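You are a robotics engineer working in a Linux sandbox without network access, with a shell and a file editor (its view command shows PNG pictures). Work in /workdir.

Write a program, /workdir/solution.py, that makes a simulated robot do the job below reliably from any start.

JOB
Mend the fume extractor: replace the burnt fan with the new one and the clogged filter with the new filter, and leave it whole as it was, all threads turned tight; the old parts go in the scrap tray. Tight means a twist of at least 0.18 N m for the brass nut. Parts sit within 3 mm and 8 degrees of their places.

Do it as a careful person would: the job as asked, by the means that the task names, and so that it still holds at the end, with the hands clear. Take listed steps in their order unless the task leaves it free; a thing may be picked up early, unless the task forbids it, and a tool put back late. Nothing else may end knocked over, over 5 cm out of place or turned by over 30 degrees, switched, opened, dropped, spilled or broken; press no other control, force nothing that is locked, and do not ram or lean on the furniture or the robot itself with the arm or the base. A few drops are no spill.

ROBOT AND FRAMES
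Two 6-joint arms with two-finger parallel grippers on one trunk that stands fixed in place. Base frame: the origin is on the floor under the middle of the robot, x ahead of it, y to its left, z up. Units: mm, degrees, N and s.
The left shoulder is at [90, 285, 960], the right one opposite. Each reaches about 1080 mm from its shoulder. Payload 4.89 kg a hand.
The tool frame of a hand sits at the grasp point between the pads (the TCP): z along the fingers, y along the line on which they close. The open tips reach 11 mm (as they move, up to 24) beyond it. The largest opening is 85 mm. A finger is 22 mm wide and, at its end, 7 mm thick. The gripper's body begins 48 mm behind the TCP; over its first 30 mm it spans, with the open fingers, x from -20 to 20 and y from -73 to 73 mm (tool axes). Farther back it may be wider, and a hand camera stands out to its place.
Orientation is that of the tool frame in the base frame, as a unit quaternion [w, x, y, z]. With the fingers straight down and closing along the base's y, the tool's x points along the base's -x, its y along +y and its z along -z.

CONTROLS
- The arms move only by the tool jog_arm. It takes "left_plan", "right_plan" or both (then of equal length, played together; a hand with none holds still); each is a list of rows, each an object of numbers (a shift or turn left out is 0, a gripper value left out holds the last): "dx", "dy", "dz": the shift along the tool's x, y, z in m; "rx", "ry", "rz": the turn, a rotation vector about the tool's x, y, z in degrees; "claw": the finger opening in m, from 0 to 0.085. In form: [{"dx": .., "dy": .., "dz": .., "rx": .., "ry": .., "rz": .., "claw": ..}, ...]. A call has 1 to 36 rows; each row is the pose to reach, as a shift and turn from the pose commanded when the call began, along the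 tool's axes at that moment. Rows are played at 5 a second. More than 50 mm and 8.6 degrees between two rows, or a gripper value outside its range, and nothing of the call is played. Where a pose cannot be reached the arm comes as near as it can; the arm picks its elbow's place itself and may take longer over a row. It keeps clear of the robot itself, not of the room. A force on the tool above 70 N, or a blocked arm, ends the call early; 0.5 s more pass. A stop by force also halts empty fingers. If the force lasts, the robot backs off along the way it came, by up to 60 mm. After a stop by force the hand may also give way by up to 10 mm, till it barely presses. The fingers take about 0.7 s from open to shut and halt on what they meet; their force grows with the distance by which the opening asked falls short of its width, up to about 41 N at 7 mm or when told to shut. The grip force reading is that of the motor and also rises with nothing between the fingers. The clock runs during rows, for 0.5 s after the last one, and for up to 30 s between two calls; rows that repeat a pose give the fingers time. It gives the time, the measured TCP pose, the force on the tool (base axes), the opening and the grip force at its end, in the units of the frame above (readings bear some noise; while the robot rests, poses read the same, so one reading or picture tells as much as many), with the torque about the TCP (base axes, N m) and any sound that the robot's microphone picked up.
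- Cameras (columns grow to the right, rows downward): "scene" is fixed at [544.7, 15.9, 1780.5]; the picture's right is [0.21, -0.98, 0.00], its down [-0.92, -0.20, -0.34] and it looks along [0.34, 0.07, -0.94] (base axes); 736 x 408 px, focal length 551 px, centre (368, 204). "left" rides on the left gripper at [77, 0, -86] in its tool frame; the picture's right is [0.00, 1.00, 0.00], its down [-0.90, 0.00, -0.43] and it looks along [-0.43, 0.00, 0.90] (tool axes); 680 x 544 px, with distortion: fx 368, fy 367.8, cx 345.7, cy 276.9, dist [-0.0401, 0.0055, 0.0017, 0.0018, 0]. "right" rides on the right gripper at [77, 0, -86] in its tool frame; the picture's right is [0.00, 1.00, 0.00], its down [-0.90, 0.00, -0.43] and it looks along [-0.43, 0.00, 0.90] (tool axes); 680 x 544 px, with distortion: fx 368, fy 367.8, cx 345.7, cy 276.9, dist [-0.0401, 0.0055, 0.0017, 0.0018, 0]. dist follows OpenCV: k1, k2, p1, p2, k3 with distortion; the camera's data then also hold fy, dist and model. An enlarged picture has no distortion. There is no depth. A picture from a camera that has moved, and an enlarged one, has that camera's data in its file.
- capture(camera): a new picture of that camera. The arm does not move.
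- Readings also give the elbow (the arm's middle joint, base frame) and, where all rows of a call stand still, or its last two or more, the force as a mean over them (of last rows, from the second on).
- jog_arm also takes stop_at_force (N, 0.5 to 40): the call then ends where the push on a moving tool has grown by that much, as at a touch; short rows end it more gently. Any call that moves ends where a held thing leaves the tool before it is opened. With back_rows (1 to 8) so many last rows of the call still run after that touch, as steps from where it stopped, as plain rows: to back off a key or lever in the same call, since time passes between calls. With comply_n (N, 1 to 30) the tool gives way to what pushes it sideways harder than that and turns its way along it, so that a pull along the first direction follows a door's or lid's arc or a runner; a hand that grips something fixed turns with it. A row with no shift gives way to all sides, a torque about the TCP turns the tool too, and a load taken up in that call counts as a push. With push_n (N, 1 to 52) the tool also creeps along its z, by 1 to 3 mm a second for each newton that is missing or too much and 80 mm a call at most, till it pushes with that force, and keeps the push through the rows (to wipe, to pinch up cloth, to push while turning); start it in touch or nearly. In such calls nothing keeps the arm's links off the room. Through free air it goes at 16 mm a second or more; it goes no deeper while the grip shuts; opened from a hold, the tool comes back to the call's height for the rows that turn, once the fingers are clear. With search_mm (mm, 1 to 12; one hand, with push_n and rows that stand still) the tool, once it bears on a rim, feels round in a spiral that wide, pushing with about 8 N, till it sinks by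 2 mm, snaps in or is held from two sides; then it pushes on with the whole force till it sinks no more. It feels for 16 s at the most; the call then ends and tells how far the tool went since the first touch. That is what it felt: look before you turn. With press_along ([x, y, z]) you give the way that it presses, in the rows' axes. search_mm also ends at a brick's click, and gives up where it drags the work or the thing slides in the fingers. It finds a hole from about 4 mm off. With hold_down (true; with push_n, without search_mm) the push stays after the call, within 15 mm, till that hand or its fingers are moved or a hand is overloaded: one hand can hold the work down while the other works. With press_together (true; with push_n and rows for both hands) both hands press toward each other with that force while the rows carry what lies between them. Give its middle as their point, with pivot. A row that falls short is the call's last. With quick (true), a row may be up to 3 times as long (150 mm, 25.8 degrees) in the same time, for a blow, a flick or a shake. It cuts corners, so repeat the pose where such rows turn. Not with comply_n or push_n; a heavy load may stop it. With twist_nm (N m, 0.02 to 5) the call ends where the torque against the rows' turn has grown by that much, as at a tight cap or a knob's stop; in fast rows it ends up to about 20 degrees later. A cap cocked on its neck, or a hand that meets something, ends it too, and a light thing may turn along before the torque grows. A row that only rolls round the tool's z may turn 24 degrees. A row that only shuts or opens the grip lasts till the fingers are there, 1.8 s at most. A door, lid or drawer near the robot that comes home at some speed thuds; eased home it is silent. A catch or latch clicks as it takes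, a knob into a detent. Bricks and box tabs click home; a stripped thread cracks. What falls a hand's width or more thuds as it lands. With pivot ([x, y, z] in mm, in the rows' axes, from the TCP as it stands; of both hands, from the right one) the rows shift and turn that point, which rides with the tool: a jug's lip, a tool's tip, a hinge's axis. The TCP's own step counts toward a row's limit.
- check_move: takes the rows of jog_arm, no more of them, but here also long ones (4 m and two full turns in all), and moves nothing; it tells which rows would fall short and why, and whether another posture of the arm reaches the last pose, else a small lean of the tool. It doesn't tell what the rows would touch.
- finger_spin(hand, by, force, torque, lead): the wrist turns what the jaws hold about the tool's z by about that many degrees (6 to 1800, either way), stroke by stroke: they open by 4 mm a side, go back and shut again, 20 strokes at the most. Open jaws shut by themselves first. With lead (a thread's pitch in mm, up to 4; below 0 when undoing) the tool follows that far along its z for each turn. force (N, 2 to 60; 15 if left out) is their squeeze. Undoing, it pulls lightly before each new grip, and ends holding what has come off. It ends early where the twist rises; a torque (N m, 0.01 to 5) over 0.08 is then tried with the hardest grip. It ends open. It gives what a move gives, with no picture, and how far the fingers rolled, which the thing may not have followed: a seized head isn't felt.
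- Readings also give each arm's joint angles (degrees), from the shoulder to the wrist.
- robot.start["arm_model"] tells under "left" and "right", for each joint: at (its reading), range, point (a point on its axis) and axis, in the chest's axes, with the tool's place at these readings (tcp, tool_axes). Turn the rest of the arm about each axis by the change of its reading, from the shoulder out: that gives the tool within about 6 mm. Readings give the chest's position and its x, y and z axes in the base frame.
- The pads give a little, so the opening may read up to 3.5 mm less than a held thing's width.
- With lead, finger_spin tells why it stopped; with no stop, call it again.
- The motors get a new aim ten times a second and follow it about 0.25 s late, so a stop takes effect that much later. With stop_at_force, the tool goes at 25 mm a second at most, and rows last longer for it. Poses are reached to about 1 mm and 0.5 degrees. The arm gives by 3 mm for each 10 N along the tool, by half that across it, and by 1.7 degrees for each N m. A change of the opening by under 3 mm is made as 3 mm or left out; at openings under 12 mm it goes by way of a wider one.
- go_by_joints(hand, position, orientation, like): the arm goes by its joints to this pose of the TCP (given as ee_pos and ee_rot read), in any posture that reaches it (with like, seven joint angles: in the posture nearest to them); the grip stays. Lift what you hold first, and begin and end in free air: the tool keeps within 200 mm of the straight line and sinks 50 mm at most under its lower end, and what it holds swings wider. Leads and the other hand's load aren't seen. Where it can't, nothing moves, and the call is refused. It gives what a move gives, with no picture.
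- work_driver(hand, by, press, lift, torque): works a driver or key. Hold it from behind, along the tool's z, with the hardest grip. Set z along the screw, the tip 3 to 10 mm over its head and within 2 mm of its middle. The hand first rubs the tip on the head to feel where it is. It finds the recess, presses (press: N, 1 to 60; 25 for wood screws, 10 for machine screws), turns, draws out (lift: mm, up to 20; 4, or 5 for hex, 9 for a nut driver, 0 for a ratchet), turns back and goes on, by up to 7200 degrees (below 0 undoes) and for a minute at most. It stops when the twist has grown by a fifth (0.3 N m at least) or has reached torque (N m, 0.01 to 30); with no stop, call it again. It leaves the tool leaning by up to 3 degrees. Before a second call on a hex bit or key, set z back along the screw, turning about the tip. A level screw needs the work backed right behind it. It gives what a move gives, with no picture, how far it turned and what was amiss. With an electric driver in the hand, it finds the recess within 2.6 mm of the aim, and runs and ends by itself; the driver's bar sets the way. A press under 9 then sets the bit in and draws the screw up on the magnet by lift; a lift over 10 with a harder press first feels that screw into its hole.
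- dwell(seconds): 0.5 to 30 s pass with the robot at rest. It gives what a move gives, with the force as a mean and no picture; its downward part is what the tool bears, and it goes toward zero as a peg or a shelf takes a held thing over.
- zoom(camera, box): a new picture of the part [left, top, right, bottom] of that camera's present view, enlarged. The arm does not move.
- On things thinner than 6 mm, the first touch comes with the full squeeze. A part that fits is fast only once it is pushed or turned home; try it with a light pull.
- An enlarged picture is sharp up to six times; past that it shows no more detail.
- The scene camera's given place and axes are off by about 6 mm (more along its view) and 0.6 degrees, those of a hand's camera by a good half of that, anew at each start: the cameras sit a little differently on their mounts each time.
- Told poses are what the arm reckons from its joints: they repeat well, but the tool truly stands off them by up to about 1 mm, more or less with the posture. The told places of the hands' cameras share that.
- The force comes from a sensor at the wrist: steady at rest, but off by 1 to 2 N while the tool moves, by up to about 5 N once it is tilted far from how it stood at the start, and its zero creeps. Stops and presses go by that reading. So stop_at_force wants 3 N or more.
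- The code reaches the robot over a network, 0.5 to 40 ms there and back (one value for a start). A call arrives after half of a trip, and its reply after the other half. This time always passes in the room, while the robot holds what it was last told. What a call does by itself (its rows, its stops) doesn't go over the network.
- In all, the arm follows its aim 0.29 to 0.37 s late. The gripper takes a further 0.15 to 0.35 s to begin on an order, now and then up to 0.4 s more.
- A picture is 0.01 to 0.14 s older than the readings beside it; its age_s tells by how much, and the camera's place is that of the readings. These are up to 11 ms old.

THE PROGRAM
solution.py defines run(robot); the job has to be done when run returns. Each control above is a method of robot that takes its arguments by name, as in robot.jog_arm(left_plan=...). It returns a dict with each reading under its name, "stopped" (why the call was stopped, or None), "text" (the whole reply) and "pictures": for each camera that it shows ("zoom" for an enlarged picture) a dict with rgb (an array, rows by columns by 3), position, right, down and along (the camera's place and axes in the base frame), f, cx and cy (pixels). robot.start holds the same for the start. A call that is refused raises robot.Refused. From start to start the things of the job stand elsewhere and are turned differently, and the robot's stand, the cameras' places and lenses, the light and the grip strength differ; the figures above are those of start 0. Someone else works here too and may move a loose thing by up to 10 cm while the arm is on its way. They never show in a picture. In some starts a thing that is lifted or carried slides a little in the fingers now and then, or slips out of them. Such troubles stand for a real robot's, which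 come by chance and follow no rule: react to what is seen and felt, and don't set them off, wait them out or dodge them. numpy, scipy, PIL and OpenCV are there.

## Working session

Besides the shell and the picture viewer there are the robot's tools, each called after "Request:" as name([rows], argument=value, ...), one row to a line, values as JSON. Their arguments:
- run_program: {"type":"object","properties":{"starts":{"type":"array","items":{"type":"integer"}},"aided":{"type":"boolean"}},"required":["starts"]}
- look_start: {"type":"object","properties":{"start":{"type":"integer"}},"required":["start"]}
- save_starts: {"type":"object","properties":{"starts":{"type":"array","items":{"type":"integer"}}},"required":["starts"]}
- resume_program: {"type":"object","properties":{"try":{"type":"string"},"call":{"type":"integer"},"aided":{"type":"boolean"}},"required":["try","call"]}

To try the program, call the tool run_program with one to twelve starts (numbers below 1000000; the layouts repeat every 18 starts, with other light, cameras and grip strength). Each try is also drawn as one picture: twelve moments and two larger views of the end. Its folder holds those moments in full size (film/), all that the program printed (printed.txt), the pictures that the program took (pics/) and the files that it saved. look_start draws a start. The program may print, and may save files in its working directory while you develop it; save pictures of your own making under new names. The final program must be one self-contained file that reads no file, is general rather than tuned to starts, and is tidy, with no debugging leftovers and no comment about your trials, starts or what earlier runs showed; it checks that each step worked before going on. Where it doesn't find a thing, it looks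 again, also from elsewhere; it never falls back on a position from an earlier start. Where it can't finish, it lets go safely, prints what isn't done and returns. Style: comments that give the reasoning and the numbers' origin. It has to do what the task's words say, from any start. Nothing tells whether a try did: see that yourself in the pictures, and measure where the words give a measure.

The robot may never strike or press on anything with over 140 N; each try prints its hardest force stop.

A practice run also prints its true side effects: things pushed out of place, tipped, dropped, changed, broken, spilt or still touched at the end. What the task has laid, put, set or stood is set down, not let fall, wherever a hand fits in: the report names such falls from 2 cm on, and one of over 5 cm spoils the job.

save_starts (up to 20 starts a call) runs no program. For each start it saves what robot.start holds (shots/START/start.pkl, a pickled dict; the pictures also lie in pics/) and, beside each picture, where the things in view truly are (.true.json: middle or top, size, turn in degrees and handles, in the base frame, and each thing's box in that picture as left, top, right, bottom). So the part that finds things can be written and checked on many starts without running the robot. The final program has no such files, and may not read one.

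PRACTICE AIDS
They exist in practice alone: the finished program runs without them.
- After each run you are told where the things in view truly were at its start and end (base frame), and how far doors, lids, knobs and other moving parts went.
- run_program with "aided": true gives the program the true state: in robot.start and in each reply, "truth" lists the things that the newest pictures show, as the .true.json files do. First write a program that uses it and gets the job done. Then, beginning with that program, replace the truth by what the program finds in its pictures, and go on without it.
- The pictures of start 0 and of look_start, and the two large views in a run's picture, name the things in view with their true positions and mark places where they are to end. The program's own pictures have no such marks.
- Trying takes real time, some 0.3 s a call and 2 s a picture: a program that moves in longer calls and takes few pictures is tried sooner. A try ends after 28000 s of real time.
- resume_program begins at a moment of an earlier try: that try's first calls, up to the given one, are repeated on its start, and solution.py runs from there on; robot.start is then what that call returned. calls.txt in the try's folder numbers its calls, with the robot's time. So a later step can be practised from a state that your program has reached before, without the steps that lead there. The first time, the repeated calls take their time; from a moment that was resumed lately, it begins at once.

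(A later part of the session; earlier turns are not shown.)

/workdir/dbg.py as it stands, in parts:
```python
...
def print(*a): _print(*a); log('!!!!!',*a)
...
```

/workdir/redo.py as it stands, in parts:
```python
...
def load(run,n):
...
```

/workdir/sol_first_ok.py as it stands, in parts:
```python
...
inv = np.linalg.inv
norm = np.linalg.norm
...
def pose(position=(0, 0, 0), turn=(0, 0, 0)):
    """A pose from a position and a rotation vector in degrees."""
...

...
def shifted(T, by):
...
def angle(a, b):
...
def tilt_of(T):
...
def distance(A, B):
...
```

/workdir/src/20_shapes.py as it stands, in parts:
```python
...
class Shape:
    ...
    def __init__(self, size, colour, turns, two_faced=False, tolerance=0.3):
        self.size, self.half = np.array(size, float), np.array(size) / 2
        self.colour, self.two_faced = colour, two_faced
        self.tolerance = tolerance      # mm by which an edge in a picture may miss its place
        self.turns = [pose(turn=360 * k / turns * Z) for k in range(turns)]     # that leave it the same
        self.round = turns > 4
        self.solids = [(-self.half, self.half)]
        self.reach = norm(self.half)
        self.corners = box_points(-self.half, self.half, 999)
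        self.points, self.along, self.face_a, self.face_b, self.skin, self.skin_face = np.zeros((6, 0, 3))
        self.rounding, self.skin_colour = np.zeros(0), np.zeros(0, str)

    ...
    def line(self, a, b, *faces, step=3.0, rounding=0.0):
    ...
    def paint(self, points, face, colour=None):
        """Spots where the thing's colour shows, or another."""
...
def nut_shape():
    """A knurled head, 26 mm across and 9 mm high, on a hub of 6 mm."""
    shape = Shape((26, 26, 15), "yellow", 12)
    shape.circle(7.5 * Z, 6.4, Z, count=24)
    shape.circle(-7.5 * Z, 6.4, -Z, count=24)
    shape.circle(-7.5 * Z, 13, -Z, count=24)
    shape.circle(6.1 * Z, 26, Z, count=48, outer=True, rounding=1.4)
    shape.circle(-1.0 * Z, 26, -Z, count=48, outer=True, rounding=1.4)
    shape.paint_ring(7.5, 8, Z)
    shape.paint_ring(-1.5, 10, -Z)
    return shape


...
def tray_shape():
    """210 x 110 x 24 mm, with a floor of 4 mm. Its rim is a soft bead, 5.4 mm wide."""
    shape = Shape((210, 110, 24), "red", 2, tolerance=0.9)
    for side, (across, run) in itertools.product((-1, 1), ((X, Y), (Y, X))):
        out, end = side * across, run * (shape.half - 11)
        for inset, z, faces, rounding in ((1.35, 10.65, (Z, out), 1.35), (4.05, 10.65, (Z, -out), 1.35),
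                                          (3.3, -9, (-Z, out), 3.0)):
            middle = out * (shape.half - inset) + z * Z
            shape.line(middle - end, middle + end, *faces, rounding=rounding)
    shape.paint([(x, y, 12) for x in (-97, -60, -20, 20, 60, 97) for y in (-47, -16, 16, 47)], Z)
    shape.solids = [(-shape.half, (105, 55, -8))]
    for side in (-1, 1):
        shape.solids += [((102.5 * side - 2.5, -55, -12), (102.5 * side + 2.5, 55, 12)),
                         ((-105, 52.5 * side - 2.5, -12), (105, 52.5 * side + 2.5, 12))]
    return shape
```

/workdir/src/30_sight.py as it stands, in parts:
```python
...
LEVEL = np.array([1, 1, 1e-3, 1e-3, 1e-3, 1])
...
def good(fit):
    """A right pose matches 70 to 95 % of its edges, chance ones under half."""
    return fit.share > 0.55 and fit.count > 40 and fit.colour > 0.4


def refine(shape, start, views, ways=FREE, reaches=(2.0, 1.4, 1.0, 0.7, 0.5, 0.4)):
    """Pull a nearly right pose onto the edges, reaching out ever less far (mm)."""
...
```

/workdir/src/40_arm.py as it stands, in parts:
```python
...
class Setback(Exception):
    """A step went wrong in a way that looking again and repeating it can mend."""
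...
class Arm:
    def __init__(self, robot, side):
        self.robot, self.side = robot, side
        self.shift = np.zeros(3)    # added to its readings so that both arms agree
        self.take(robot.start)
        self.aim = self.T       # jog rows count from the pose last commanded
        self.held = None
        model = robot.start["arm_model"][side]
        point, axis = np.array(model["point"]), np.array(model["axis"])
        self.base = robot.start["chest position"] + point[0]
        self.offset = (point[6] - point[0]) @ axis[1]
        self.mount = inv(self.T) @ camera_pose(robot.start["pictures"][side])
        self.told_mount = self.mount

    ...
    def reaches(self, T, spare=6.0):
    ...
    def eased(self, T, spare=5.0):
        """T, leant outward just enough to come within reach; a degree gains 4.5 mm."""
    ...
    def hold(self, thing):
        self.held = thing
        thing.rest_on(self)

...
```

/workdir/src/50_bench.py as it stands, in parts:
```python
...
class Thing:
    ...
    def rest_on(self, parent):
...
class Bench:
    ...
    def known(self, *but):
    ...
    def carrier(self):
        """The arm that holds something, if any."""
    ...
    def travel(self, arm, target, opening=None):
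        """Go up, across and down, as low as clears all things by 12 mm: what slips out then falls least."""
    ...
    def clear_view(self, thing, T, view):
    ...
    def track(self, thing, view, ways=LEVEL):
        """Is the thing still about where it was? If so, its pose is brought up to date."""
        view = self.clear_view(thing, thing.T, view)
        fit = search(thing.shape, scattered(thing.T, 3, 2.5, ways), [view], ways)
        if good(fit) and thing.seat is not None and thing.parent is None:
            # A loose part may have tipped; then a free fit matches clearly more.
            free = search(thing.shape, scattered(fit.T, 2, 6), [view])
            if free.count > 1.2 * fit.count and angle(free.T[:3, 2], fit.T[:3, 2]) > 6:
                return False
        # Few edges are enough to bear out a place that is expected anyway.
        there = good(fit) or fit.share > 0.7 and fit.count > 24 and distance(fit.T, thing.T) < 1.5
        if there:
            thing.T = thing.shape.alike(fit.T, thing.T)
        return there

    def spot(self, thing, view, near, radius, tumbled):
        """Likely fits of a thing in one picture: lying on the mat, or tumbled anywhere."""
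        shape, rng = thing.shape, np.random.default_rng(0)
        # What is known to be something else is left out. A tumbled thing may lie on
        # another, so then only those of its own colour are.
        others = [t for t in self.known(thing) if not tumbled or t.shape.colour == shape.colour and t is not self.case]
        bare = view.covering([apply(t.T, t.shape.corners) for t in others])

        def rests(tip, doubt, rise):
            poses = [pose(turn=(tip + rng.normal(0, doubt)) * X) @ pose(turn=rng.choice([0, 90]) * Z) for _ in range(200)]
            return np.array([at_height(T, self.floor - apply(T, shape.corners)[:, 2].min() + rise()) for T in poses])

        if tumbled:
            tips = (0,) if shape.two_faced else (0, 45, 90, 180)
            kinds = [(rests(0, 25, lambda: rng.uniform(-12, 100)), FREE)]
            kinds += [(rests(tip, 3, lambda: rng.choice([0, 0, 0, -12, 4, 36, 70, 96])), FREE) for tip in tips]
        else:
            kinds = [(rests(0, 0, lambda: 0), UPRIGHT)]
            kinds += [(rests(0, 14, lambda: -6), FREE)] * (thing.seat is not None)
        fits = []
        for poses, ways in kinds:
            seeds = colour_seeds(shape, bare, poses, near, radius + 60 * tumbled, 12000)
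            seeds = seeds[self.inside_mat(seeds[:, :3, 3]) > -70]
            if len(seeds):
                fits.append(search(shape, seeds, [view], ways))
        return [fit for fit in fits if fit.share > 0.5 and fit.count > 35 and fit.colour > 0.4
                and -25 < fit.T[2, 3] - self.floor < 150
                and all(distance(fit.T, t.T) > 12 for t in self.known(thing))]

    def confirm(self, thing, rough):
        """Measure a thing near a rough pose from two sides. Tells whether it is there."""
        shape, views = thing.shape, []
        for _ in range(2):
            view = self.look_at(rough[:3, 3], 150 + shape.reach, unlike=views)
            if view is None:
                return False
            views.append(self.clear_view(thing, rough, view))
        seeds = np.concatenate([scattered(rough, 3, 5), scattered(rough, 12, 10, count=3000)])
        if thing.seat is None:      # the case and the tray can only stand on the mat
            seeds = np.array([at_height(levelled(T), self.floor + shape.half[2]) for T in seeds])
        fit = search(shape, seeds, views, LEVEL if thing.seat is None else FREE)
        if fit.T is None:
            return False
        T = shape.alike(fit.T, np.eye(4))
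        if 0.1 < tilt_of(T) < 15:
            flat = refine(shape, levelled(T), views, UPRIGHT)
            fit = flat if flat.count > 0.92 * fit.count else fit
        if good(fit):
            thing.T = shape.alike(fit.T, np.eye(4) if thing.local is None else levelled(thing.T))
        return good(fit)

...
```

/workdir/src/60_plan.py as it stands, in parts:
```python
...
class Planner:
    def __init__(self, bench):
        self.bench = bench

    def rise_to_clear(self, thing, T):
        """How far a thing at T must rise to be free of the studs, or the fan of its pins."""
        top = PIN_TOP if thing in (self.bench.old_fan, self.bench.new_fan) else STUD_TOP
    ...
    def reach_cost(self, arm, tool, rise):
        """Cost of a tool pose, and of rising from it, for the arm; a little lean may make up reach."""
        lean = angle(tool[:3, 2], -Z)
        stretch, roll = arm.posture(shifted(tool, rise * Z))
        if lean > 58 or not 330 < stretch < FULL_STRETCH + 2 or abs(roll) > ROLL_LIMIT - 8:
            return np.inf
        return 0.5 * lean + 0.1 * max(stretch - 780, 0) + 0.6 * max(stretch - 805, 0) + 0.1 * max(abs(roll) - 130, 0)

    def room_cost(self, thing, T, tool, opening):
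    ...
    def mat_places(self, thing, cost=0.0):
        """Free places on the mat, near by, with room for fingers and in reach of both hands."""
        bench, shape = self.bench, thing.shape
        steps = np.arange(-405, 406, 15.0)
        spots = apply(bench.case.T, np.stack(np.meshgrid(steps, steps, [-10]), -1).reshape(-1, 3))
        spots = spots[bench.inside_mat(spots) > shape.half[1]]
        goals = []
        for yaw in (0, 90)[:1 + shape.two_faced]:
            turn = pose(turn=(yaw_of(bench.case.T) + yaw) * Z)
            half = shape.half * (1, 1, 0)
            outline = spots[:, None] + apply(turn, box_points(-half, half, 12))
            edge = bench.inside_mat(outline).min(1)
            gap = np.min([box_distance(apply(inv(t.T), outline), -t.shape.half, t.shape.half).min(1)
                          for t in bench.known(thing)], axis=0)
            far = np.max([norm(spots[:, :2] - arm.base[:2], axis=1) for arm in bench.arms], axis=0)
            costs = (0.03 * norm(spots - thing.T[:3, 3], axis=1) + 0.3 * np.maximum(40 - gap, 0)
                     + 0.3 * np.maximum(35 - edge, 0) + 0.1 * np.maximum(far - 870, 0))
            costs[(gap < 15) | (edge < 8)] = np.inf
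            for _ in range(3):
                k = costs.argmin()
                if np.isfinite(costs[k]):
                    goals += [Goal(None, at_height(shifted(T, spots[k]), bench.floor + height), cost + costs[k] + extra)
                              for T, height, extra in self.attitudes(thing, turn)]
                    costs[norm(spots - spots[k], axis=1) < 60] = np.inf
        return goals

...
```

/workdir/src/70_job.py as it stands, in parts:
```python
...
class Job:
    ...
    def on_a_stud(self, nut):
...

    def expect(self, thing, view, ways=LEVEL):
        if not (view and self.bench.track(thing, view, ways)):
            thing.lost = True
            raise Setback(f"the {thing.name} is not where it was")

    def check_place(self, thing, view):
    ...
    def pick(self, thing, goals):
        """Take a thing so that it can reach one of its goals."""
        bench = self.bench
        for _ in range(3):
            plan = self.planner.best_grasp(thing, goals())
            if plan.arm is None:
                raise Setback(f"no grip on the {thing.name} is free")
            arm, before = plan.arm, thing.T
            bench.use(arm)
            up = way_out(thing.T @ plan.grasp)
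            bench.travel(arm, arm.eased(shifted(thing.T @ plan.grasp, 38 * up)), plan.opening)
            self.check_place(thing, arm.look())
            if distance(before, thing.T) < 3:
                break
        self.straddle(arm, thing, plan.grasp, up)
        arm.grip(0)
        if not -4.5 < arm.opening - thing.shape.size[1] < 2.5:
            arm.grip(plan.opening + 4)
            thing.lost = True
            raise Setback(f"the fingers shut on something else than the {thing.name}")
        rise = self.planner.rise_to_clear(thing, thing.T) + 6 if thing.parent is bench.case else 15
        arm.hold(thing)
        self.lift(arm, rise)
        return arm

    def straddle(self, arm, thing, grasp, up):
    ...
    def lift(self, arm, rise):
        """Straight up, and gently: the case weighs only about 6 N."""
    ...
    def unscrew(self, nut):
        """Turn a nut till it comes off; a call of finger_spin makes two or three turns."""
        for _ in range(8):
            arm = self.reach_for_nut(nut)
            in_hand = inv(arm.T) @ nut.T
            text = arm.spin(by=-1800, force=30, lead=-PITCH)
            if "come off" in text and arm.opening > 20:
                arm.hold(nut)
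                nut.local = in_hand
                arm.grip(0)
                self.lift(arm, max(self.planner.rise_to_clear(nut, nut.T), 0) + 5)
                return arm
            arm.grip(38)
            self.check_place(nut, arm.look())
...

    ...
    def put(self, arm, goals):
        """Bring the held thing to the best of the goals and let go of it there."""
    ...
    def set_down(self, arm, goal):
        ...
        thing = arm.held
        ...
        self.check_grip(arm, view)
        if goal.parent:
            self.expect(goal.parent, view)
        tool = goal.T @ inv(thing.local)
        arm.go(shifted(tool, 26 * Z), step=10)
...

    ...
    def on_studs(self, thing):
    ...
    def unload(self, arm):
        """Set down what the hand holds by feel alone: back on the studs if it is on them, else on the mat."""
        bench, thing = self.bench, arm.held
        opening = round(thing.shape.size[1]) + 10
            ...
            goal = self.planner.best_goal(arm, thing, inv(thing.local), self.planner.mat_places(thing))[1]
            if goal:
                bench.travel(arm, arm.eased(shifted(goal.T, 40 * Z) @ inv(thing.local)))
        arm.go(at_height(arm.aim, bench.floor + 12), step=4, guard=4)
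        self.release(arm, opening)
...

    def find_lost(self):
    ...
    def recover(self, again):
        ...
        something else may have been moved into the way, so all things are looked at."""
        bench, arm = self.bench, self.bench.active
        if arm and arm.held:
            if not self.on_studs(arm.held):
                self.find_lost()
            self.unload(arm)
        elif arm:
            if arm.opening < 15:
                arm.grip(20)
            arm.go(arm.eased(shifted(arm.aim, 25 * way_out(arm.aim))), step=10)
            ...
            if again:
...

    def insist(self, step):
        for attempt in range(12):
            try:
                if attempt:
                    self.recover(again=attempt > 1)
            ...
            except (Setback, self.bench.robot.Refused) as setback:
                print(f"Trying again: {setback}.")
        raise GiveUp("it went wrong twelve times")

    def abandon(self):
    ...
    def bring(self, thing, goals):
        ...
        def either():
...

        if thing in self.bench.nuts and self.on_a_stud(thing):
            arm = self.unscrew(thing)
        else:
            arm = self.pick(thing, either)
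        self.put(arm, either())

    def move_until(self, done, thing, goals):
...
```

```bash
cd /workdir && grep -n -B12 -A8 "does not show" runs/022_start38/log.txt | cut -c1-170; echo; grep -n -B6 -A8 "second nut is not" runs/022_start37/log.txt | cut -c1-170; for s in 37 38 44 45 48 49 52 53; do echo $s $(grep -E " grip .* G " runs/022_start$s/log.txt | grep -o "G [0-9.]*" | sort -k2 -n | tail -1); done; grep -h "moment" runs/022_start{37,38,44,45}/log.txt | grep torque | cut -c1-120
```

```text
251-   #127 track blue 50 [801.8 175.9 772.3] y16.1 t0.2 s0.82 n141 c0.71 q0.76  | from [801.8 175.7 772. ]
252-894s l grip [801.6 175.6 785.6] w 50.0 F [-0.3, -0.4, -0.3] G 30.5  
253-895s l lift [801.6 175.7 800.2] w 50.0 F [-0.1, -0.2, -0.9] G 30.5  
254-   #128 check_grip blue 50 [-0.2 -0.2 13.9] y90.0 t179.1 s0.93 n114 c0.78 q0.84  | from [ 0.   0.3 13.6]
255-   #129 check_grip blue 50 [ 0.1 -0.1 13.6] y89.9 t179.4 s0.90 n110 c0.74 q0.88  | from [-0.2 -0.2 13.9]
256-   #130 track white 160 [865.8  48.4 780.4] y89.4 t0.0 s0.92 n98 c1.00 q0.92  | from [865.7  48.8 780.4]
257-906s l creep [866.5  47.4 839.3] w 50.0 F [-0.1, -0.5, -0.5] G 31.3  
258-908s l creep [866.2  48.7 835.7] w 50.0 F [0.1, -0.7, -1.1] G 30.7  
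259-909s l creep [865.6  48.1 832.6] w 50.0 F [0.3, -0.3, -0.6] G 30.7  
260-911s l fit_on [866.3  47.8 821.8] w 50.0 F [-2.3, 0.9, 4.7] G 31.0  
261-   #131 check_grip blue 50 [-0.  -0.1 13.8] y89.9 t179.3 s0.86 n105 c0.39 q0.83 BAD | from [ 0.1 -0.1 13.6]
262-   #132 check_grip blue 50 [-0.  -0.1 13.8] y89.9 t179.3 s0.86 n105 c0.39 q0.83 BAD | from [ 0.1 -0.1 13.6]
263:!!!!! Trying again: the new fan does not show in the fingers.
264-913s l unload [866.3  47.8 821.9] w 50.0 F [-0.9, 0.0, 0.9] G 31.0 stopped in row 3 (left hand): the force on the tool changed  
265-915s l grip [866.3  47.8 820.8] w 59.9 F [0.2, -0.2, -1.0] G 0.0  
266-917s l release [866.4  47.8 845.9] w 59.9 F [0.2, -0.1, -0.7] G 0.0  
267-   #133 spot blue 50 [879.3 -92.7 800.8] y-126.3 t54.8 s0.69 n44 c0.93 q0.53  | from [681.3  70.5 782.5]
268-   #134 confirm blue 50 [ 877.3 -104.   784. ] y-162.7 t71.9 s0.29 n69 c0.92 q0.15 BAD | from [879.3 -92.7 800.8]
269-   #135 spot blue 50 [866.5  47.7 807.5] y179.4 t1.3 s0.92 n162 c0.88 q0.91  | from [841.2  55.8 879.3]
270-   #136 spot blue 50 [866.5  47.6 807.4] y89.4 t1.6 s0.92 n162 c0.88 q0.90  | from [841.8  66.  808.8]
271-   #137 spot blue 50 [866.6  47.3 807.1] y179.3 t3.3 s0.92 n162 c0.90 q0.91  | from [845.3  64.7 774.6]

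626-1888s r creep [713.4 -95.7 801.8] w 38.4 F [-0.7, 0.5, 1.1] G 0.1  
627-1889s r creep [712.4 -96.3 796.1] w 38.4 F [-0.1, 0.7, 1.2] G 0.0  
628-1891s r creep [712.5 -96.3 792.3] w 38.4 F [-0.4, 0.6, 0.8] G 0.0  
629-1892s r straddle [712.6 -96.2 789.5] w 38.4 F [-0.4, 0.7, 1.1] G 0.0  
630-   #339 track yellow 26 [712.1 -98.  769.3] y71.4 t4.7 s0.64 n46 c1.00 q0.56  | from [712.  -98.1 769.3]
631-   #340 track yellow 26 [711.9 -97.5 769.8] y79.9 t2.6 s0.82 n59 c1.00 q0.71  | from [712.1 -98.  769.3]
632:!!!!! Trying again: the second nut is not where it was.
633-1894s r recover [713.2 -94.8 815. ] w 38.4 F [-0.2, 0.3, 0.4] G 0.1  
634-   #341 spot yellow 26 [713.8 -98.9 761.4] y151.7 t0.0 s0.64 n46 c1.00 q0.64  | from [ 715.3 -115.4  769.8]
635-   #342 spot yellow 26 [714.1 -99.8 761.8] y-31.1 t13.4 s0.69 n50 c1.00 q0.69  | from [ 712.  -108.2  768.4]
636-   #343 confirm yellow 26 [711.9 -98.5 769.1] y-32.6 t2.8 s0.66 n95 c1.00 q0.61  | from [714.1 -99.8 761.8]
637-  plan second nut cost 6.8 right 38 lean 0 0.6s
638-   #344 track yellow 26 [711.8 -98.  769.3] y57.3 t0.0 s0.69 n50 c1.00 q0.62  | from [711.9 -98.3 769.3]
639-   #345 track yellow 26 [711.7 -98.  769.3] y57.3 t0.6 s0.71 n51 c1.00 q0.64  | from [711.8 -98.  769.3]
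640-1925s r creep [711.5 -97.8 816.9] w 37.9 F [-0.4, 0.5, 1.2] G 0.1  
37 G 40.1
38 G 31.3
44 G 40.1
45 G 42.2
48
49 G 32.3
52 G 34.9
53 G 38.0
   moment [-0.03, 0.02, -0.02] 970.0 {'by': 1800.0, 'force': 15, 'lead': 1.0, 'torque': 0.3}
   moment [-0.05, -0.04, -0.02] 900.0 {'by': 1332.1226589137086, 'force': 15, 'lead': 1.0, 'torque': 0.3}
   moment [0.06, -0.05, -0.01] 308.0 {'by': 414.77606111928253, 'force': 15, 'lead': 1.0, 'torque': 0.3}
   moment [-0.01, -0.06, -0.01] 0.0 {'by': 448.6372929379695, 'force': 15, 'lead': 1.0, 'torque': 0.3}
   moment [-0.05, -0.02, -0.02] 1040.0 {'by': 1800.0, 'force': 15, 'lead': 1.0, 'torque': 0.3}
   moment [-0.07, -0.02, 0.0] 900.0 {'by': 1352.6944435612631, 'force': 15, 'lead': 1.0, 'torque': 0.3}
   moment [-0.08, -0.04, 0.0] 251.0 {'by': 404.2868630673411, 'force': 15, 'lead': 1.0, 'torque': 0.3}
   moment [-0.09, 0.02, -0.01] 0.0 {'by': 360.0, 'force': 15, 'lead': 1.0, 'torque': 0.3}
   moment [-0.02, 0.07, 0.0] 1030.0 {'by': 1800.0, 'force': 15, 'lead': 1.0, 'torque': 0.3}
   moment [0.02, -0.01, 0.03] 900.0 {'by': 1195.4310829839187, 'force': 15, 'lead': 1.0, 'torque': 0.3}
   moment [0.0, -0.01, 0.03] 254.0 {'by': 360.0, 'force': 15, 'lead': 1.0, 'torque': 0.3}
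   moment [-0.06, 0.1, 0.01] 0.0 {'by': 360.0, 'force': 15, 'lead': 1.0, 'torque': 0.3}
   moment [-0.1, 0.04, 0.01] 1040.0 {'by': 1800.0, 'force': 15, 'lead': 1.0, 'torque': 0.3}
   moment [-0.07, -0.04, 0.02] 900.0 {'by': 1143.9392429035706, 'force': 15, 'lead': 1.0, 'torque': 0.3}
   moment [-0.01, -0.06, 0.02] 228.0 {'by': 360.0, 'force': 15, 'lead': 1.0, 'torque': 0.3}
   moment [-0.08, 0.04, 0.01] 0.0 {'by': 360.0, 'force': 15, 'lead': 1.0, 'torque': 0.3}
   moment [-0.07, 0.0, 0.01] 1150.0 {'by': 1800.0, 'force': 15, 'lead': 1.0, 'torque': 0.3}
   moment [-0.01, 0.05, 0.01] 900.0 {'by': 1486.4007823615339, 'force': 15, 'lead': 1.0, 'torque': 0.3}
   moment [-0.04, 0.08, 0.0] 127.0 {'by': 360.0, 'force': 15, 'lead': 1.0, 'torque': 0.3}
   moment [-0.05, 0.02, 0.01] 0.0 {'by': 605.0489458899938, 'force': 15, 'lead': 1.0, 'torque': 0.3}
   moment [0.0, 0.05, 0.01] 1010.0 {'by': 1800.0, 'force': 15, 'lead': 1.0, 'torque': 0.3}
   moment [-0.13, 0.02, 0.02] 900.0 {'by': 1418.7253079834454, 'force': 15, 'lead': 1.0, 'torque': 0.3}
   moment [-0.03, -0.02, 0.03] 277.0 {'by': 706.6380451958639, 'force': 15, 'lead': 1.0, 'torque': 0.3}
   moment [-0.07, 0.07, 0.01] 0.0 {'by': 360.0, 'force': 15, 'lead': 1.0, 'torque': 0.3}
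   moment [-0.09, 0.02, -0.01] 980.0 {'by': 1800.0, 'force': 15, 'lead': 1.0, 'torque': 0.3}
   moment [-0.15, 0.09, -0.01] 900.0 {'by': 1349.3065134965673, 'force': 15, 'lead': 1.0, 'torque': 0.3}
   moment [-0.14, 0.04, -0.01] 315.0 {'by': 438.2771558997774, 'force': 15, 'lead': 1.0, 'torque': 0.3}
   moment [-0.21, 0.04, 0.01] 0.0 {'by': 360.0, 'force': 15, 'lead': 1.0, 'torque': 0.3}
   moment [-0.15, 0.12, -0.01] 1000.0 {'by': 1800.0, 'force': 15, 'lead': 1.0, 'torque': 0.3}
   moment [-0.09, 0.1, 0.0] 900.0 {'by': 1531.5153164060212, 'force': 15, 'lead': 1.0, 'torque': 0.3}
   moment [-0.09, 0.03, -0.01] 278.0 {'by': 426.4372088614846, 'force': 15, 'lead': 1.0, 'torque': 0.3}
   moment [-0.13, 0.06, 0.0] 0.0 {'by': 360.0, 'force': 15, 'lead': 1.0, 'torque': 0.3}
```

```bash
cd /workdir && sed -n 618,650p runs/022_start37/log.txt | cut -c1-150 | grep "#"; grep -E "track tan|confirm tan" runs/022_start38/log.txt | cut -c1-130; python - <<'E'
import cv2,numpy as np
t=[]
for r,n in (('37',337),('37',339),('37',340),('37',344),('38',131),('38',130)):
    im=cv2.imread(f'/workdir/runs/022_start{r}/s{n}.jpg')[200:470,205:485]; t.append(cv2.resize(im,None,fx=1.7,fy=1.7,interpolation=cv2.INTER_CUBIC))
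cv2.imwrite('/workdir/view/a.png',np.vstack([np.hstack(t[:3]),np.hstack(t[3:])]))
E
```

```text
   #335 track white 160 [817.7 -51.4 780.3] y89.6 t0.0 s0.70 n66 c1.00 q0.70  | from [817.1 -51.4 780.3]
   #336 track yellow 26 [816.9  -5.8 866.6] y89.6 t0.0 s0.85 n61 c1.00 q0.75  | from [818.   -6.4 866.5]
   #337 track yellow 26 [712.  -98.1 769.3] y71.3 t4.7 s0.67 n48 c1.00 q0.60  | from [710.8 -98.6 769.3]
   #338 track yellow 26 [712.1 -98.  769.2] y71.3 t4.1 s0.68 n49 c1.00 q0.61  | from [712.  -98.1 769.3]
   #339 track yellow 26 [712.1 -98.  769.3] y71.4 t4.7 s0.64 n46 c1.00 q0.56  | from [712.  -98.1 769.3]
   #340 track yellow 26 [711.9 -97.5 769.8] y79.9 t2.6 s0.82 n59 c1.00 q0.71  | from [712.1 -98.  769.3]
   #341 spot yellow 26 [713.8 -98.9 761.4] y151.7 t0.0 s0.64 n46 c1.00 q0.64  | from [ 715.3 -115.4  769.8]
   #342 spot yellow 26 [714.1 -99.8 761.8] y-31.1 t13.4 s0.69 n50 c1.00 q0.69  | from [ 712.  -108.2  768.4]
   #343 confirm yellow 26 [711.9 -98.5 769.1] y-32.6 t2.8 s0.66 n95 c1.00 q0.61  | from [714.1 -99.8 761.8]
   #344 track yellow 26 [711.8 -98.  769.3] y57.3 t0.0 s0.69 n50 c1.00 q0.62  | from [711.9 -98.3 769.3]
   #345 track yellow 26 [711.7 -98.  769.3] y57.3 t0.6 s0.71 n51 c1.00 q0.64  | from [711.8 -98.  769.3]
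   #346 track yellow 26 [712.3 -98.  769.3] y57.3 t0.0 s0.82 n59 c1.00 q0.74  | from [711.8 -98.  769.3]
   #347 track yellow 26 [711.5 -98.  770.2] y57.3 t0.2 s0.89 n64 c1.00 q0.79  | from [712.3 -98.  769.3]
   #348 check_grip yellow 26 [-0.7  0.2 18.9] y119.8 t179.3 s0.98 n52 c1.00 q0.92  | from [-0.8  0.1 19. ]
   #349 check_grip yellow 26 [-0.7  0.1 18.9] y119.8 t179.7 s0.91 n48 c1.00 q0.80  | from [-0.7  0.2 18.9]
   #89 track tan 112 [866.   48.6 840.4] y89.5 t0.0 s0.89 n162 c1.00 q0.79  | from [865.9  48.8 840.4]
   #91 track tan 112 [865.8  48.6 840.4] y89.3 t0.0 s0.72 n131 c1.00 q0.63  | from [865.9  48.6 840.4]
   #102 confirm tan 112 [ 638.7 -183.2  760.7] y-39.1 t70.0 s0.26 n69 c1.00 q0.15 BAD | from [ 676.9 -184.6  798. ]
   #105 confirm tan 112 [ 885.7 -194.7  773.9] y65.5 t0.3 s0.92 n335 c1.00 q0.92  | from [ 885.9 -195.2  772.5]
   #236 track tan 112 [ 885.6 -194.7  773.9] y-114.6 t0.0 s0.95 n173 c1.00 q0.95  | from [ 885.7 -194.7  773.9]
   #237 track tan 112 [ 885.8 -194.5  772.8] y-114.5 t0.8 s0.99 n181 c1.00 q0.99  | from [ 885.6 -194.7  773.9]
```

View /workdir/view/a.png

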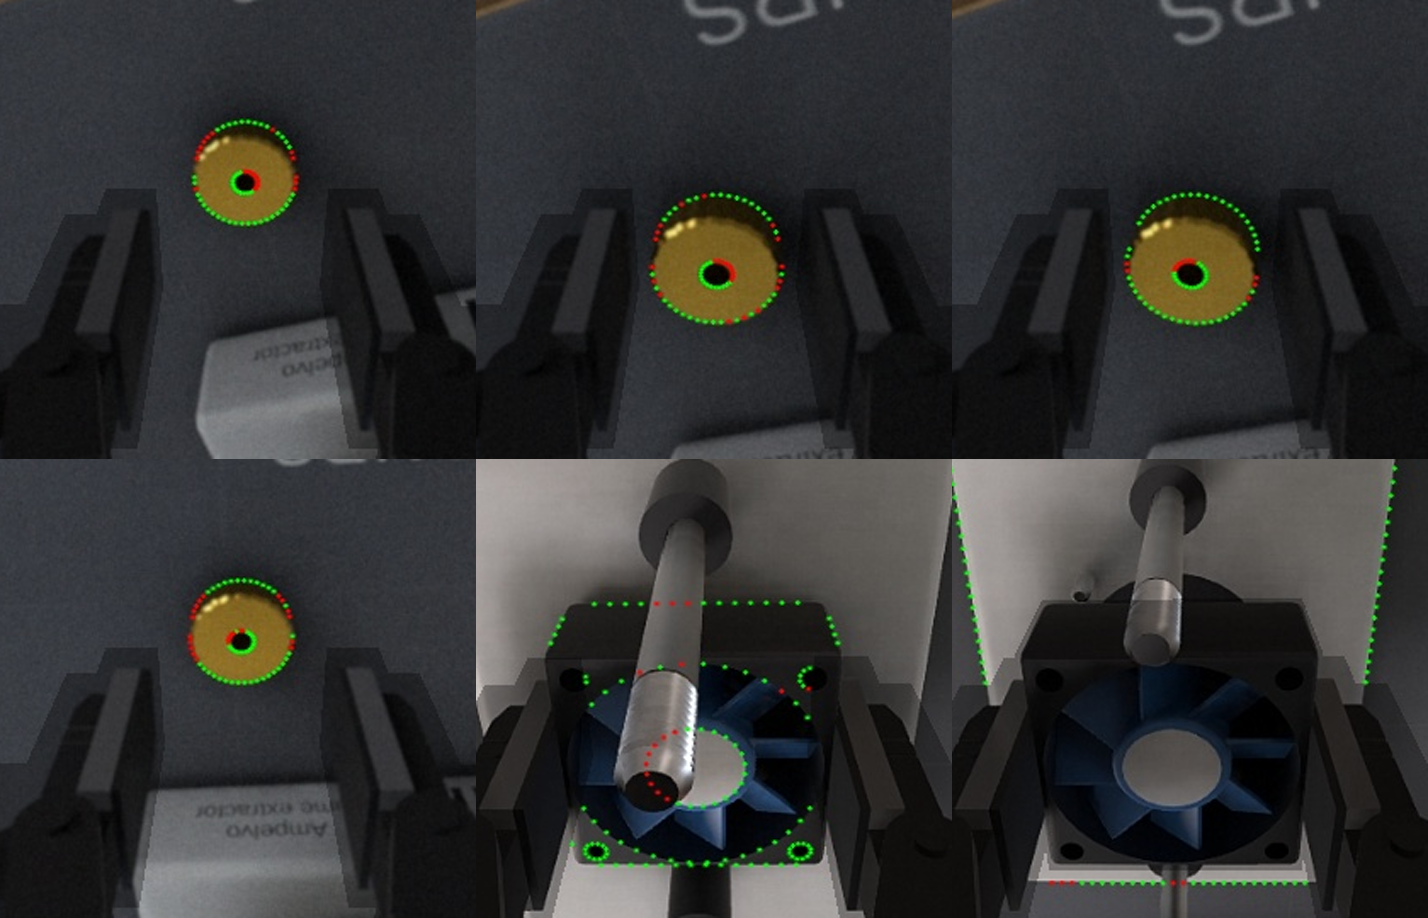

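```bash
cd /workdir && awk '/===== scrap \[.clogged/{p=1} /===== park \[.duct/{p=0} p' runs/022_start38/log.txt | cut -c1-190; grep -B8 -A12 "grille slipped" runs/022_start53/log.txt | cut -c1-170
```

```text
===== scrap ['clogged filter'] 16:20:53 cpu 51
  plan clogged filter cost 41.1 right 68 lean 17 5.0s
   #88 track white 160 [865.9  48.8 780.4] y89.5 t0.0 s0.92 n121 c1.00 q0.92  | from [866.1  48.7 780.4]
   #89 track tan 112 [866.   48.6 840.4] y89.5 t0.0 s0.89 n162 c1.00 q0.79  | from [865.9  48.8 840.4]
682s r creep [866.5  43.7 886.1] w 68.0 F [1.0, 1.5, 0.4] G 0.1  
684s r creep [866.1  43.8 869.6] w 68.4 F [0.4, 1.5, 0.3] G 0.1  
686s r creep [865.6  42.8 863.1] w 68.0 F [0.4, 1.6, 0.8] G 0.0  
687s r creep [866.4  43.7 859.3] w 68.0 F [0.3, 1.6, 0.9] G 0.0  
688s r straddle [865.8  43.8 857.1] w 68.4 F [0.8, 1.7, 0.4] G 0.0  
   #90 track white 160 [865.9  48.9 780.4] y89.5 t0.0 s0.82 n55 c1.00 q0.82  | from [865.9  48.8 780.4]
   #91 track tan 112 [865.8  48.6 840.4] y89.3 t0.0 s0.72 n131 c1.00 q0.63  | from [865.9  48.6 840.4]
691s r grip [865.8  43.8 857.2] w 56.0 F [0.9, 1.7, 0.5] G 30.2  
695s r lift [866.2  43.8 901.4] w 56.0 F [0.7, 1.6, -0.2] G 30.2  
   #92 check_grip tan 112 [ 0.4 -0.1 17. ] y180.0 t163.2 s0.94 n139 c1.00 q0.86  | from [ 0.3  0.1 17.5]
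   #93 check_grip tan 112 [ 0.5 -0.2 16.9] y180.0 t163.2 s0.97 n143 c1.00 q0.91  | from [ 0.4 -0.1 17. ]
   #94 track red 210 [ 886.9 -220.5  774.4] y89.6 t0.0 s0.44 n59 c0.68 q0.30 BAD | from [ 886.6 -220.   774.4]
!!!!! Trying again: the scrap tray is not where it was.
   #95 spot red 210 [ 897.3 -338.4  745.8] y-80.3 t0.0 s0.29 n58 c1.00 q0.23 BAD | from [ 932.2 -303.8  774.4]
   #96 spot red 210 [ 879.5 -222.7  791.3] y-90.0 t0.0 s0.47 n170 c0.40 q0.40 BAD | from [ 915.2 -246.7  774.4]
   #97 spot red 210 [ 879.8 -220.   773.8] y-90.2 t0.0 s0.45 n164 c0.49 q0.40 BAD | from [ 905.1 -157.5  774.4]
   #98 spot red 210 [ 886.8 -220.   789.2] y89.8 t0.0 s0.88 n321 c0.95 q0.80  | from [ 911.4 -296.3  774.4]
   #99 confirm red 210 [ 886.6 -219.7  774.4] y89.9 t0.0 s0.78 n301 c1.00 q0.72  | from [ 886.8 -220.   774.4]
736s r unload [ 880.2 -190.2  914.8] w 56.0 F [-0.1, 0.2, 0.7] G 30.4  
741s r unload [ 880.7 -190.7  838.5] w 56.0 F [-0.1, 0.3, 0.6] G 30.6  
743s r unload [ 880.8 -190.7  819.8] w 56.0 F [0.2, -0.1, 1.5] G 30.7 stopped in row 8 (right hand): the force on the tool changed 
744s r grip [ 880.8 -190.7  819.9] w 66.1 F [0.1, -0.2, 1.2] G 0.0  
746s r release [ 878.1 -188.8  844.9] w 66.1 F [-0.3, 0.4, 0.0] G 0.2  
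   #100 spot tan 112 [ 683.1 -354.5  797.7] y89.9 t0.0 s0.40 n71 c1.00 q0.21 BAD | from [ 929.5 -249.9  770.4]
   #101 spot tan 112 [ 676.9 -184.6  798. ] y3.0 t32.6 s0.63 n49 c1.00 q0.39  | from [ 999.3 -229.8  775. ]
   #102 confirm tan 112 [ 638.7 -183.2  760.7] y-39.1 t70.0 s0.26 n69 c1.00 q0.15 BAD | from [ 676.9 -184.6  798. ]
   #103 spot tan 112 [ 706.4 -319.6  802.9] y-87.8 t59.0 s0.80 n53 c1.00 q0.40  | from [ 778.1 -259.1  896.7]
   #104 spot tan 112 [ 885.9 -195.2  772.5] y65.5 t2.0 s0.99 n181 c1.00 q0.99  | from [ 813.9 -286.6  806.8]
   #105 confirm tan 112 [ 885.7 -194.7  773.9] y65.5 t0.3 s0.92 n335 c1.00 q0.92  | from [ 885.9 -195.2  772.5]
640s l straddle [667.   50.5 870.5] w 68.4 F [-0.7, -0.7, -0.3] G 0.0  
   #77 track white 160 [666.9  50.1 780.5] y-90.1 t0.0 s1.00 n81 c0.79 q1.00  | from [667.   50.1 780.5]
   #78 track teal 112 [666.9  50.2 853.5] y-90.2 t0.0 s0.81 n148 c0.97 q0.73  | from [666.9  50.3 853.5]
643s l grip [667.   50.5 870.7] w 55.9 F [-0.8, -0.4, 2.4] G 37.8  
646s l lift [666.8  50.5 899.2] w 55.9 F [-1.4, -0.5, -0.8] G 37.8  
   #79 check_grip teal 112 [ 0.2 -0.2 17.2] y-0.0 t179.5 s0.89 n146 c0.99 q0.78  | from [ 0.3  0.1 17.2]
   #80 check_grip teal 112 [ 0.5 -0.  16.9] y0.1 t179.7 s0.91 n149 c1.00 q0.79  | from [ 0.2 -0.2 17.2]
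658s l set_down [ 561.  -173.2  810.6] w 41.2 F [-1.1, -1.3, 0.2] G 1.7 stopped in row 3 (left hand): the held thing left the tool;  
!!!!! Trying again: the grille slipped out of the fingers.
660s l recover [ 561.2 -173.7  836. ] w 0.0 F [-1.0, -0.8, -1.0] G 28.2  
   #81 spot teal 112 [ 561.1 -173.8  765.9] y89.8 t0.0 s0.92 n168 c1.00 q0.87  | from [ 514.8 -120.7  767.5]
   #82 spot teal 112 [ 561.3 -173.8  766. ] y89.8 t2.8 s0.95 n173 c1.00 q0.90  | from [ 587.5 -111.2  772.4]
   #83 confirm teal 112 [ 561.1 -173.9  767.3] y89.8 t0.8 s0.83 n299 c1.00 q0.77  | from [ 561.3 -173.8  766. ]
===== scrap ['clogged filter'] 16:20:55 cpu 50
  plan clogged filter cost 17.6 left 68 lean 0 2.6s
   #84 track white 160 [667.   50.1 780.5] y-90.1 t0.0 s1.00 n120 c1.00 q1.00  | from [666.9  50.1 780.5]
   #85 track tan 112 [667.5  49.9 840.5] y-90.1 t0.0 s0.84 n152 c1.00 q0.78  | from [667.   50.1 840.5]
684s l creep [667.9  50.3 882.7] w 68.0 F [-0.3, -1.5, 0.1] G 0.0  
686s l creep [667.2  49.4 866.5] w 68.0 F [-0.5, -1.4, -0.6] G 0.0  
688s l creep [667.8  49.9 860.8] w 68.0 F [-0.7, -0.8, -0.4] G 0.0  
689s l creep [667.7  50.  856.8] w 68.0 F [0.0, -1.3, -0.5] G 0.1  
```

```bash
cd /workdir && python - <<'E'
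def edit(p,*pairs):
    s=open(p).read()
    for a,b in pairs:
        assert s.count(a)==1,(p,s.count(a),a)
        s=s.replace(a,b)
    open(p,'w').write(s)
edit('src/20_shapes.py',
('''        self.reach = norm(self.half)
''','''        self.reach = norm(self.half)
        self.slight_tilt = np.degrees(2.4 / self.reach)     # lifts its far corner too little to be sure of
'''),
('"yellow", 12)','"yellow", 12, tolerance=0.4)'),
('''            shape.line(middle - end, middle + end, *faces, rounding=rounding)
    shape.paint([(x, y, 12) for x in (-97''','''            shape.line(middle - end, middle + end, *faces, rounding=rounding)
        shape.paint(out * (shape.half - 2.7) + 12 * Z + np.outer(np.linspace(-1, 1, 6), end), Z)
    shape.paint([(x, y, 12) for x in (-97'''))
edit('src/30_sight.py',
('''    """A right pose matches 70 to 95 % of its edges, chance ones under half."""
    return fit.share > 0.55 and fit.count > 40 and fit.colour > 0.4
''','''    """A right pose matches 70 to 95 % of its edges, chance ones under half. Where most
    do, little colour is asked for: that may be in shadow or behind a stud."""
    return fit.share > 0.55 and fit.count > 40 and fit.colour > (0.2 if fit.share > 0.75 else 0.4)
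'''))
edit('src/40_arm.py',
('''        self.held = None
        model''','''        self.held = self.took_at = None
        model'''),
('''        self.held = thing
        thing.rest_on(self)''','''        self.held, self.took_at = thing, self.aim
        thing.rest_on(self)'''))
edit('src/50_bench.py',
("angle(free.T[:3, 2], fit.T[:3, 2]) > 6:","angle(free.T[:3, 2], fit.T[:3, 2]) > 3 + thing.shape.slight_tilt:"),
("fit = flat if flat.count > 0.92 * fit.count else fit","fit = flat if flat.count > (0.7 if tilt_of(T) < shape.slight_tilt else 0.92) * fit.count else fit"),
('''    def spot(self, thing, view, near, radius, tumbled):''','''    def bears_out(self, thing, view):
        """Does a picture that shows too little of a thing to measure it agree with its pose?"""
        fit = refine(thing.shape, thing.T, [self.clear_view(thing, thing.T, view)], LEVEL)
        return fit.share > 0.55 and distance(fit.T, thing.T) < 5

    def spot(self, thing, view, near, radius, tumbled):'''))
edit('src/60_plan.py',
('''        self.bench = bench

''','''        self.bench = bench
        self.mishaps = []       # (arm, tool pose) of those in the present step

'''),
('''        return 0.5 * lean + 0.1 * max(stretch - 780, 0) + 0.6 * max(stretch - 805, 0) + 0.1 * max(abs(roll) - 130, 0)
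''','''        # An attitude in which things keep going wrong is shunned ever more.
        wrong = sum(other is arm and norm(T[:3, :3] - tool[:3, :3]) < 0.7 for other, T in self.mishaps)
        return (0.5 * lean + 0.1 * max(stretch - 780, 0) + 0.6 * max(stretch - 805, 0)
                + 0.1 * max(abs(roll) - 130, 0) + 4 * wrong * (wrong - 1))
'''),
('''        """Free places on the mat, near by, with room for fingers and in reach of both hands."""
        bench, shape = self.bench, thing.shape
''','''        """Free places on the mat, near by, with room for fingers and in reach of both hands."""
        bench, shape = self.bench, thing.shape
        # What has gone missing may yet be where it was last seen.
        others = [t for t in bench.things if t is not thing]
'''),
('''                          for t in bench.known(thing)], axis=0)
            far = np.max([norm(spots[:, :2] - arm.base[:2], axis=1) for arm in bench.arms], axis=0)
            costs = (0.03 * norm(spots - thing.T[:3, 3], axis=1) + 0.3 * np.maximum(40 - gap, 0)
                     + 0.3 * np.maximum(35 - edge, 0) + 0.1 * np.maximum(far - 870, 0))
            costs[(gap < 15) | (edge < 8)] = np.inf
            for _ in range(3):
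                k = costs.argmin()
''','''                          for t in others], axis=0)
            far = np.array([np.maximum(norm(spots[:, :2] - arm.base[:2], axis=1) - 870, 0) for arm in bench.arms])
            costs = (0.03 * norm(spots - thing.T[:3, 3], axis=1) + 0.3 * np.maximum(40 - gap, 0)
                     + 0.3 * np.maximum(35 - edge, 0) + 0.1 * far.max(0))
            costs[(gap < 15) | (edge < 8)] = np.inf
            # The three best, and for each arm the best that it surely reaches.
            for beyond in (0, 0, 0, *far):
                k = (costs + 10 * beyond).argmin()
'''))
edit('src/70_job.py',
('''        if goal.parent:
            self.expect(goal.parent, view)
''','''        if goal.parent and not self.bench.bears_out(goal.parent, view):
            self.miss(goal.parent)
'''),
('''    def expect(self, thing, view, ways=LEVEL):
        if not (view and self.bench.track(thing, view, ways)):
            thing.lost = True
            raise Setback(f"the {thing.name} is not where it was")
''','''    def miss(self, thing):
        thing.lost = True
        raise Setback(f"the {thing.name} is not where it was")

    def expect(self, thing, view, ways=LEVEL):
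        if not (view and self.bench.track(thing, view, ways)):
            self.miss(thing)
'''),
('''        """Set down what the hand holds by feel alone: back on the studs if it is on them, else on the mat."""''',
 '''        """Set down what the hand holds by feel alone: back on the studs if it is on them,
        else on the mat, or failing that where it was taken from."""'''),
('''            if goal:
                bench.travel(arm, arm.eased(shifted(goal.T, 40 * Z) @ inv(thing.local)))
''','''            bench.travel(arm, arm.eased(shifted(goal.T @ inv(thing.local) if goal else arm.took_at, 50 * Z)))
'''),
('''        bench, arm = self.bench, self.bench.active
        if arm and arm.held:
            if not self.on_studs(arm.held):
                self.find_lost()
            self.unload(arm)
''','''        bench, arm = self.bench, self.bench.active
        if arm and arm.held:
            if not self.on_studs(arm.held) and (bench.case.lost or bench.tray.lost):
                self.find_lost()
                if not again:
                    return      # only the goal had moved; the load is carried on to it
            self.unload(arm)
'''),
('''    def insist(self, step):
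        for attempt''','''    def insist(self, step):
        """Do a step, and after each setback mend what went wrong and do it again."""
        self.planner.mishaps.clear()
        for attempt'''),
('''                print(f"Trying again: {setback}.")
''','''                print(f"Trying again: {setback}.")
                self.planner.mishaps += [(arm, arm.aim) for arm in self.bench.arms if arm is self.bench.active]
'''),
('''        if thing in self.bench.nuts and self.on_a_stud(thing):
            arm = self.unscrew(thing)
        else:
            arm = self.pick(thing, either)
        self.put(arm, either())
''','''        if not self.bench.carrier():
            if thing in self.bench.nuts and self.on_a_stud(thing):
                self.unscrew(thing)
            else:
                self.pick(thing, either)
        self.put(self.bench.carrier(), either())
'''),
('''        self.lift(arm, rise)
        return arm
''','''        self.lift(arm, rise)
'''),
('''                self.lift(arm, max(self.planner.rise_to_clear(nut, nut.T), 0) + 5)
                return arm
''','''                return self.lift(arm, max(self.planner.rise_to_clear(nut, nut.T), 0) + 5)
'''))
E
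cat > tray_t3.py <<'E'
from tray_t import *
sh=tray_shape()
for run,n,who,true in items:
    _,poses,views,ways=load(run,n)
    T=pose(np.append(true[:2],poses[0][2,3]),90*Z)
    if who=='track':
      out='%s %d'%(run,n)
      for d in ((0,0),(.8,-.8),(30,0),(0,30),(0,-30),(0,70),(0,-70),(-50,50)):
        S=shifted(T,d+(0,)); g=refine(sh,S,views,LEVEL)
        out+=' -' if g.T is None else ' %.0f:%.2f/%d/%.1f%s'%(distance(g.T,S),g.share,g.count,g.colour,'*' if g.share>.55 and distance(g.T,S)<5 else '')
      print(out)
E
python tray_t3.py | awk 'NR%2'
```

```text
021_start0 164 0:0.84/66/0.4* 1:0.84/66/0.4* 1:0.65/56/0.2* - 1:0.35/40/0.2 - 1:0.43/52/0.2 -
021_start12 660 1:0.74/78/0.9* 0:0.74/78/0.9* 1:0.51/40/0.6 0:0.76/29/0.5* 1:0.40/48/0.4 0:0.96/22/0.2* 1:0.45/37/0.3 -
021_start9 190 0:0.94/82/0.8* 0:0.98/83/0.9* 0:0.53/35/0.4 1:0.61/75/0.3* 0:0.87/40/0.5* 0:0.70/57/0.5* - 0:0.52/48/0.1
022_start37 96 2:0.87/138/0.9* 1:0.77/114/0.9* 1:0.63/79/0.6* 1:0.97/61/0.8* 1:0.78/102/0.5* 1:1.00/39/0.5* 2:0.75/58/0.6* 0:0.54/33/0.2
022_start37 139 1:0.96/152/1.0* 1:0.95/150/1.0* 1:0.71/90/0.7* 0:0.80/103/0.6* 0:0.93/63/0.7* 2:0.87/67/0.4* 1:0.92/36/0.4* 1:0.66/41/0.0*
022_start37 204 2:0.95/146/1.0* 1:0.87/130/0.9* 1:0.69/86/0.7* 2:0.94/58/0.8* 1:0.80/99/0.5* 2:0.94/34/0.5* 1:0.81/63/0.5* 0:0.51/40/0.2
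022_start45 112 0:0.76/67/0.9* 1:0.77/68/0.8* 1:0.68/67/0.5* 1:0.65/70/0.2* - 1:0.63/62/0.3* - 0:0.55/64/0.1*
022_start45 154 0:1.00/75/0.8* 1:1.00/75/0.8* - 1:0.85/86/0.7* 0:1.00/66/0.7* 1:0.76/81/0.6* 0:0.84/58/1.0* 3:0.66/53/0.2*
022_start49 93 1:1.00/76/1.0* 1:1.00/76/1.0* 3:0.53/33/0.6 2:0.76/78/0.7* 0:1.00/74/0.8* 1:0.53/80/0.6 0:1.00/63/0.9* 1:0.41/38/0.4
022_start49 138 0:1.00/77/0.8* 1:1.00/78/0.8* 0:0.37/26/0.3 0:1.00/68/0.8* 0:0.75/77/0.6* 0:0.90/63/0.8* 1:0.76/96/0.5* 1:0.55/51/0.2
022_start49 204 0:1.00/77/0.8* 1:1.00/76/0.8* 0:0.34/24/0.4 0:1.00/66/0.8* 2:0.78/80/0.6* 1:0.87/60/0.9* 1:0.78/98/0.5* 0:0.50/46/0.2
022_start49 270 0:1.00/77/0.8* 1:1.00/77/0.8* 0:0.39/27/0.3 0:1.00/66/0.8* 0:0.75/77/0.6* 1:0.86/59/0.8* 1:0.77/97/0.5* 1:0.52/47/0.3
022_start49 331 0:0.84/86/0.8* 1:0.84/86/0.8* 1:0.71/75/0.5* 1:0.74/26/0.5* 0:0.46/65/0.3 - 1:0.66/67/0.3* 1:0.48/28/0.1
022_start49 401 0:0.79/81/0.8* 1:0.79/81/0.8* 1:0.59/63/0.5* 0:0.79/27/0.5* 0:0.46/65/0.3 - 1:0.62/63/0.4* 0:0.39/23/0.1
022_start49 479 0:0.83/86/0.8* 1:0.83/85/0.8* 1:0.66/71/0.5* 1:0.63/22/0.5* 1:0.37/52/0.3 - 1:0.61/62/0.3* 1:0.43/25/0.1
022_start52 129 1:0.74/78/0.9* 1:0.73/77/0.9* 0:0.38/29/0.6 - 1:0.37/45/0.3 - 2:0.40/33/0.4 -
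022_start52 193 1:1.00/78/0.8* 0:1.00/78/0.8* 1:0.30/21/0.3 1:1.00/68/0.8* 1:0.76/78/0.6* 1:0.61/43/0.9* 1:0.71/89/0.5* -
022_start52 253 1:0.66/71/0.9* 1:0.66/71/0.9* 0:0.36/28/0.6 - 4:0.42/51/0.2 - 1:0.43/36/0.4 -
022_start52 320 0:1.00/78/0.7* 0:1.00/78/0.8* - 0:1.00/68/0.8* 0:0.77/79/0.7* 2:0.62/44/0.9* 1:0.68/73/0.6* -
022_start52 389 0:0.76/78/0.8* 1:0.76/78/0.8* 1:0.57/61/0.5* 1:0.53/19/0.5 1:0.46/64/0.2 - 2:0.49/50/0.3 -
022_start52 453 1:0.74/76/0.7* 1:0.75/77/0.7* 1:0.51/55/0.5 - 0:0.45/64/0.2 - 1:0.51/52/0.3 -
022_start53 120 0:0.66/68/0.8* 1:0.68/71/0.8* 2:0.51/54/0.5 - 2:0.30/42/0.3 - 1:0.47/47/0.4 -
022_start53 184 1:0.68/69/0.7* 1:0.67/70/0.8* 1:0.50/53/0.5 - 1:0.30/43/0.3 - 0:0.47/47/0.4 -
022_start53 251 1:0.66/67/0.8* 1:0.66/67/0.8* 1:0.49/51/0.5 - 2:0.30/43/0.3 - 0:0.48/48/0.3 -
022_start53 311 1:0.64/67/0.8* 1:0.64/67/0.8* 1:0.51/56/0.5 - 1:0.31/44/0.2 - 1:0.45/45/0.3 -
022_start53 371 1:0.64/67/0.8* 1:0.64/67/0.8* 1:0.48/51/0.5 - 1:0.30/43/0.3 - 0:0.46/46/0.4 -
022_start53 443 1:0.73/76/0.8* 1:0.74/77/0.8* 1:0.52/55/0.5 - 1:0.31/44/0.3 - 1:0.47/47/0.4 -
```

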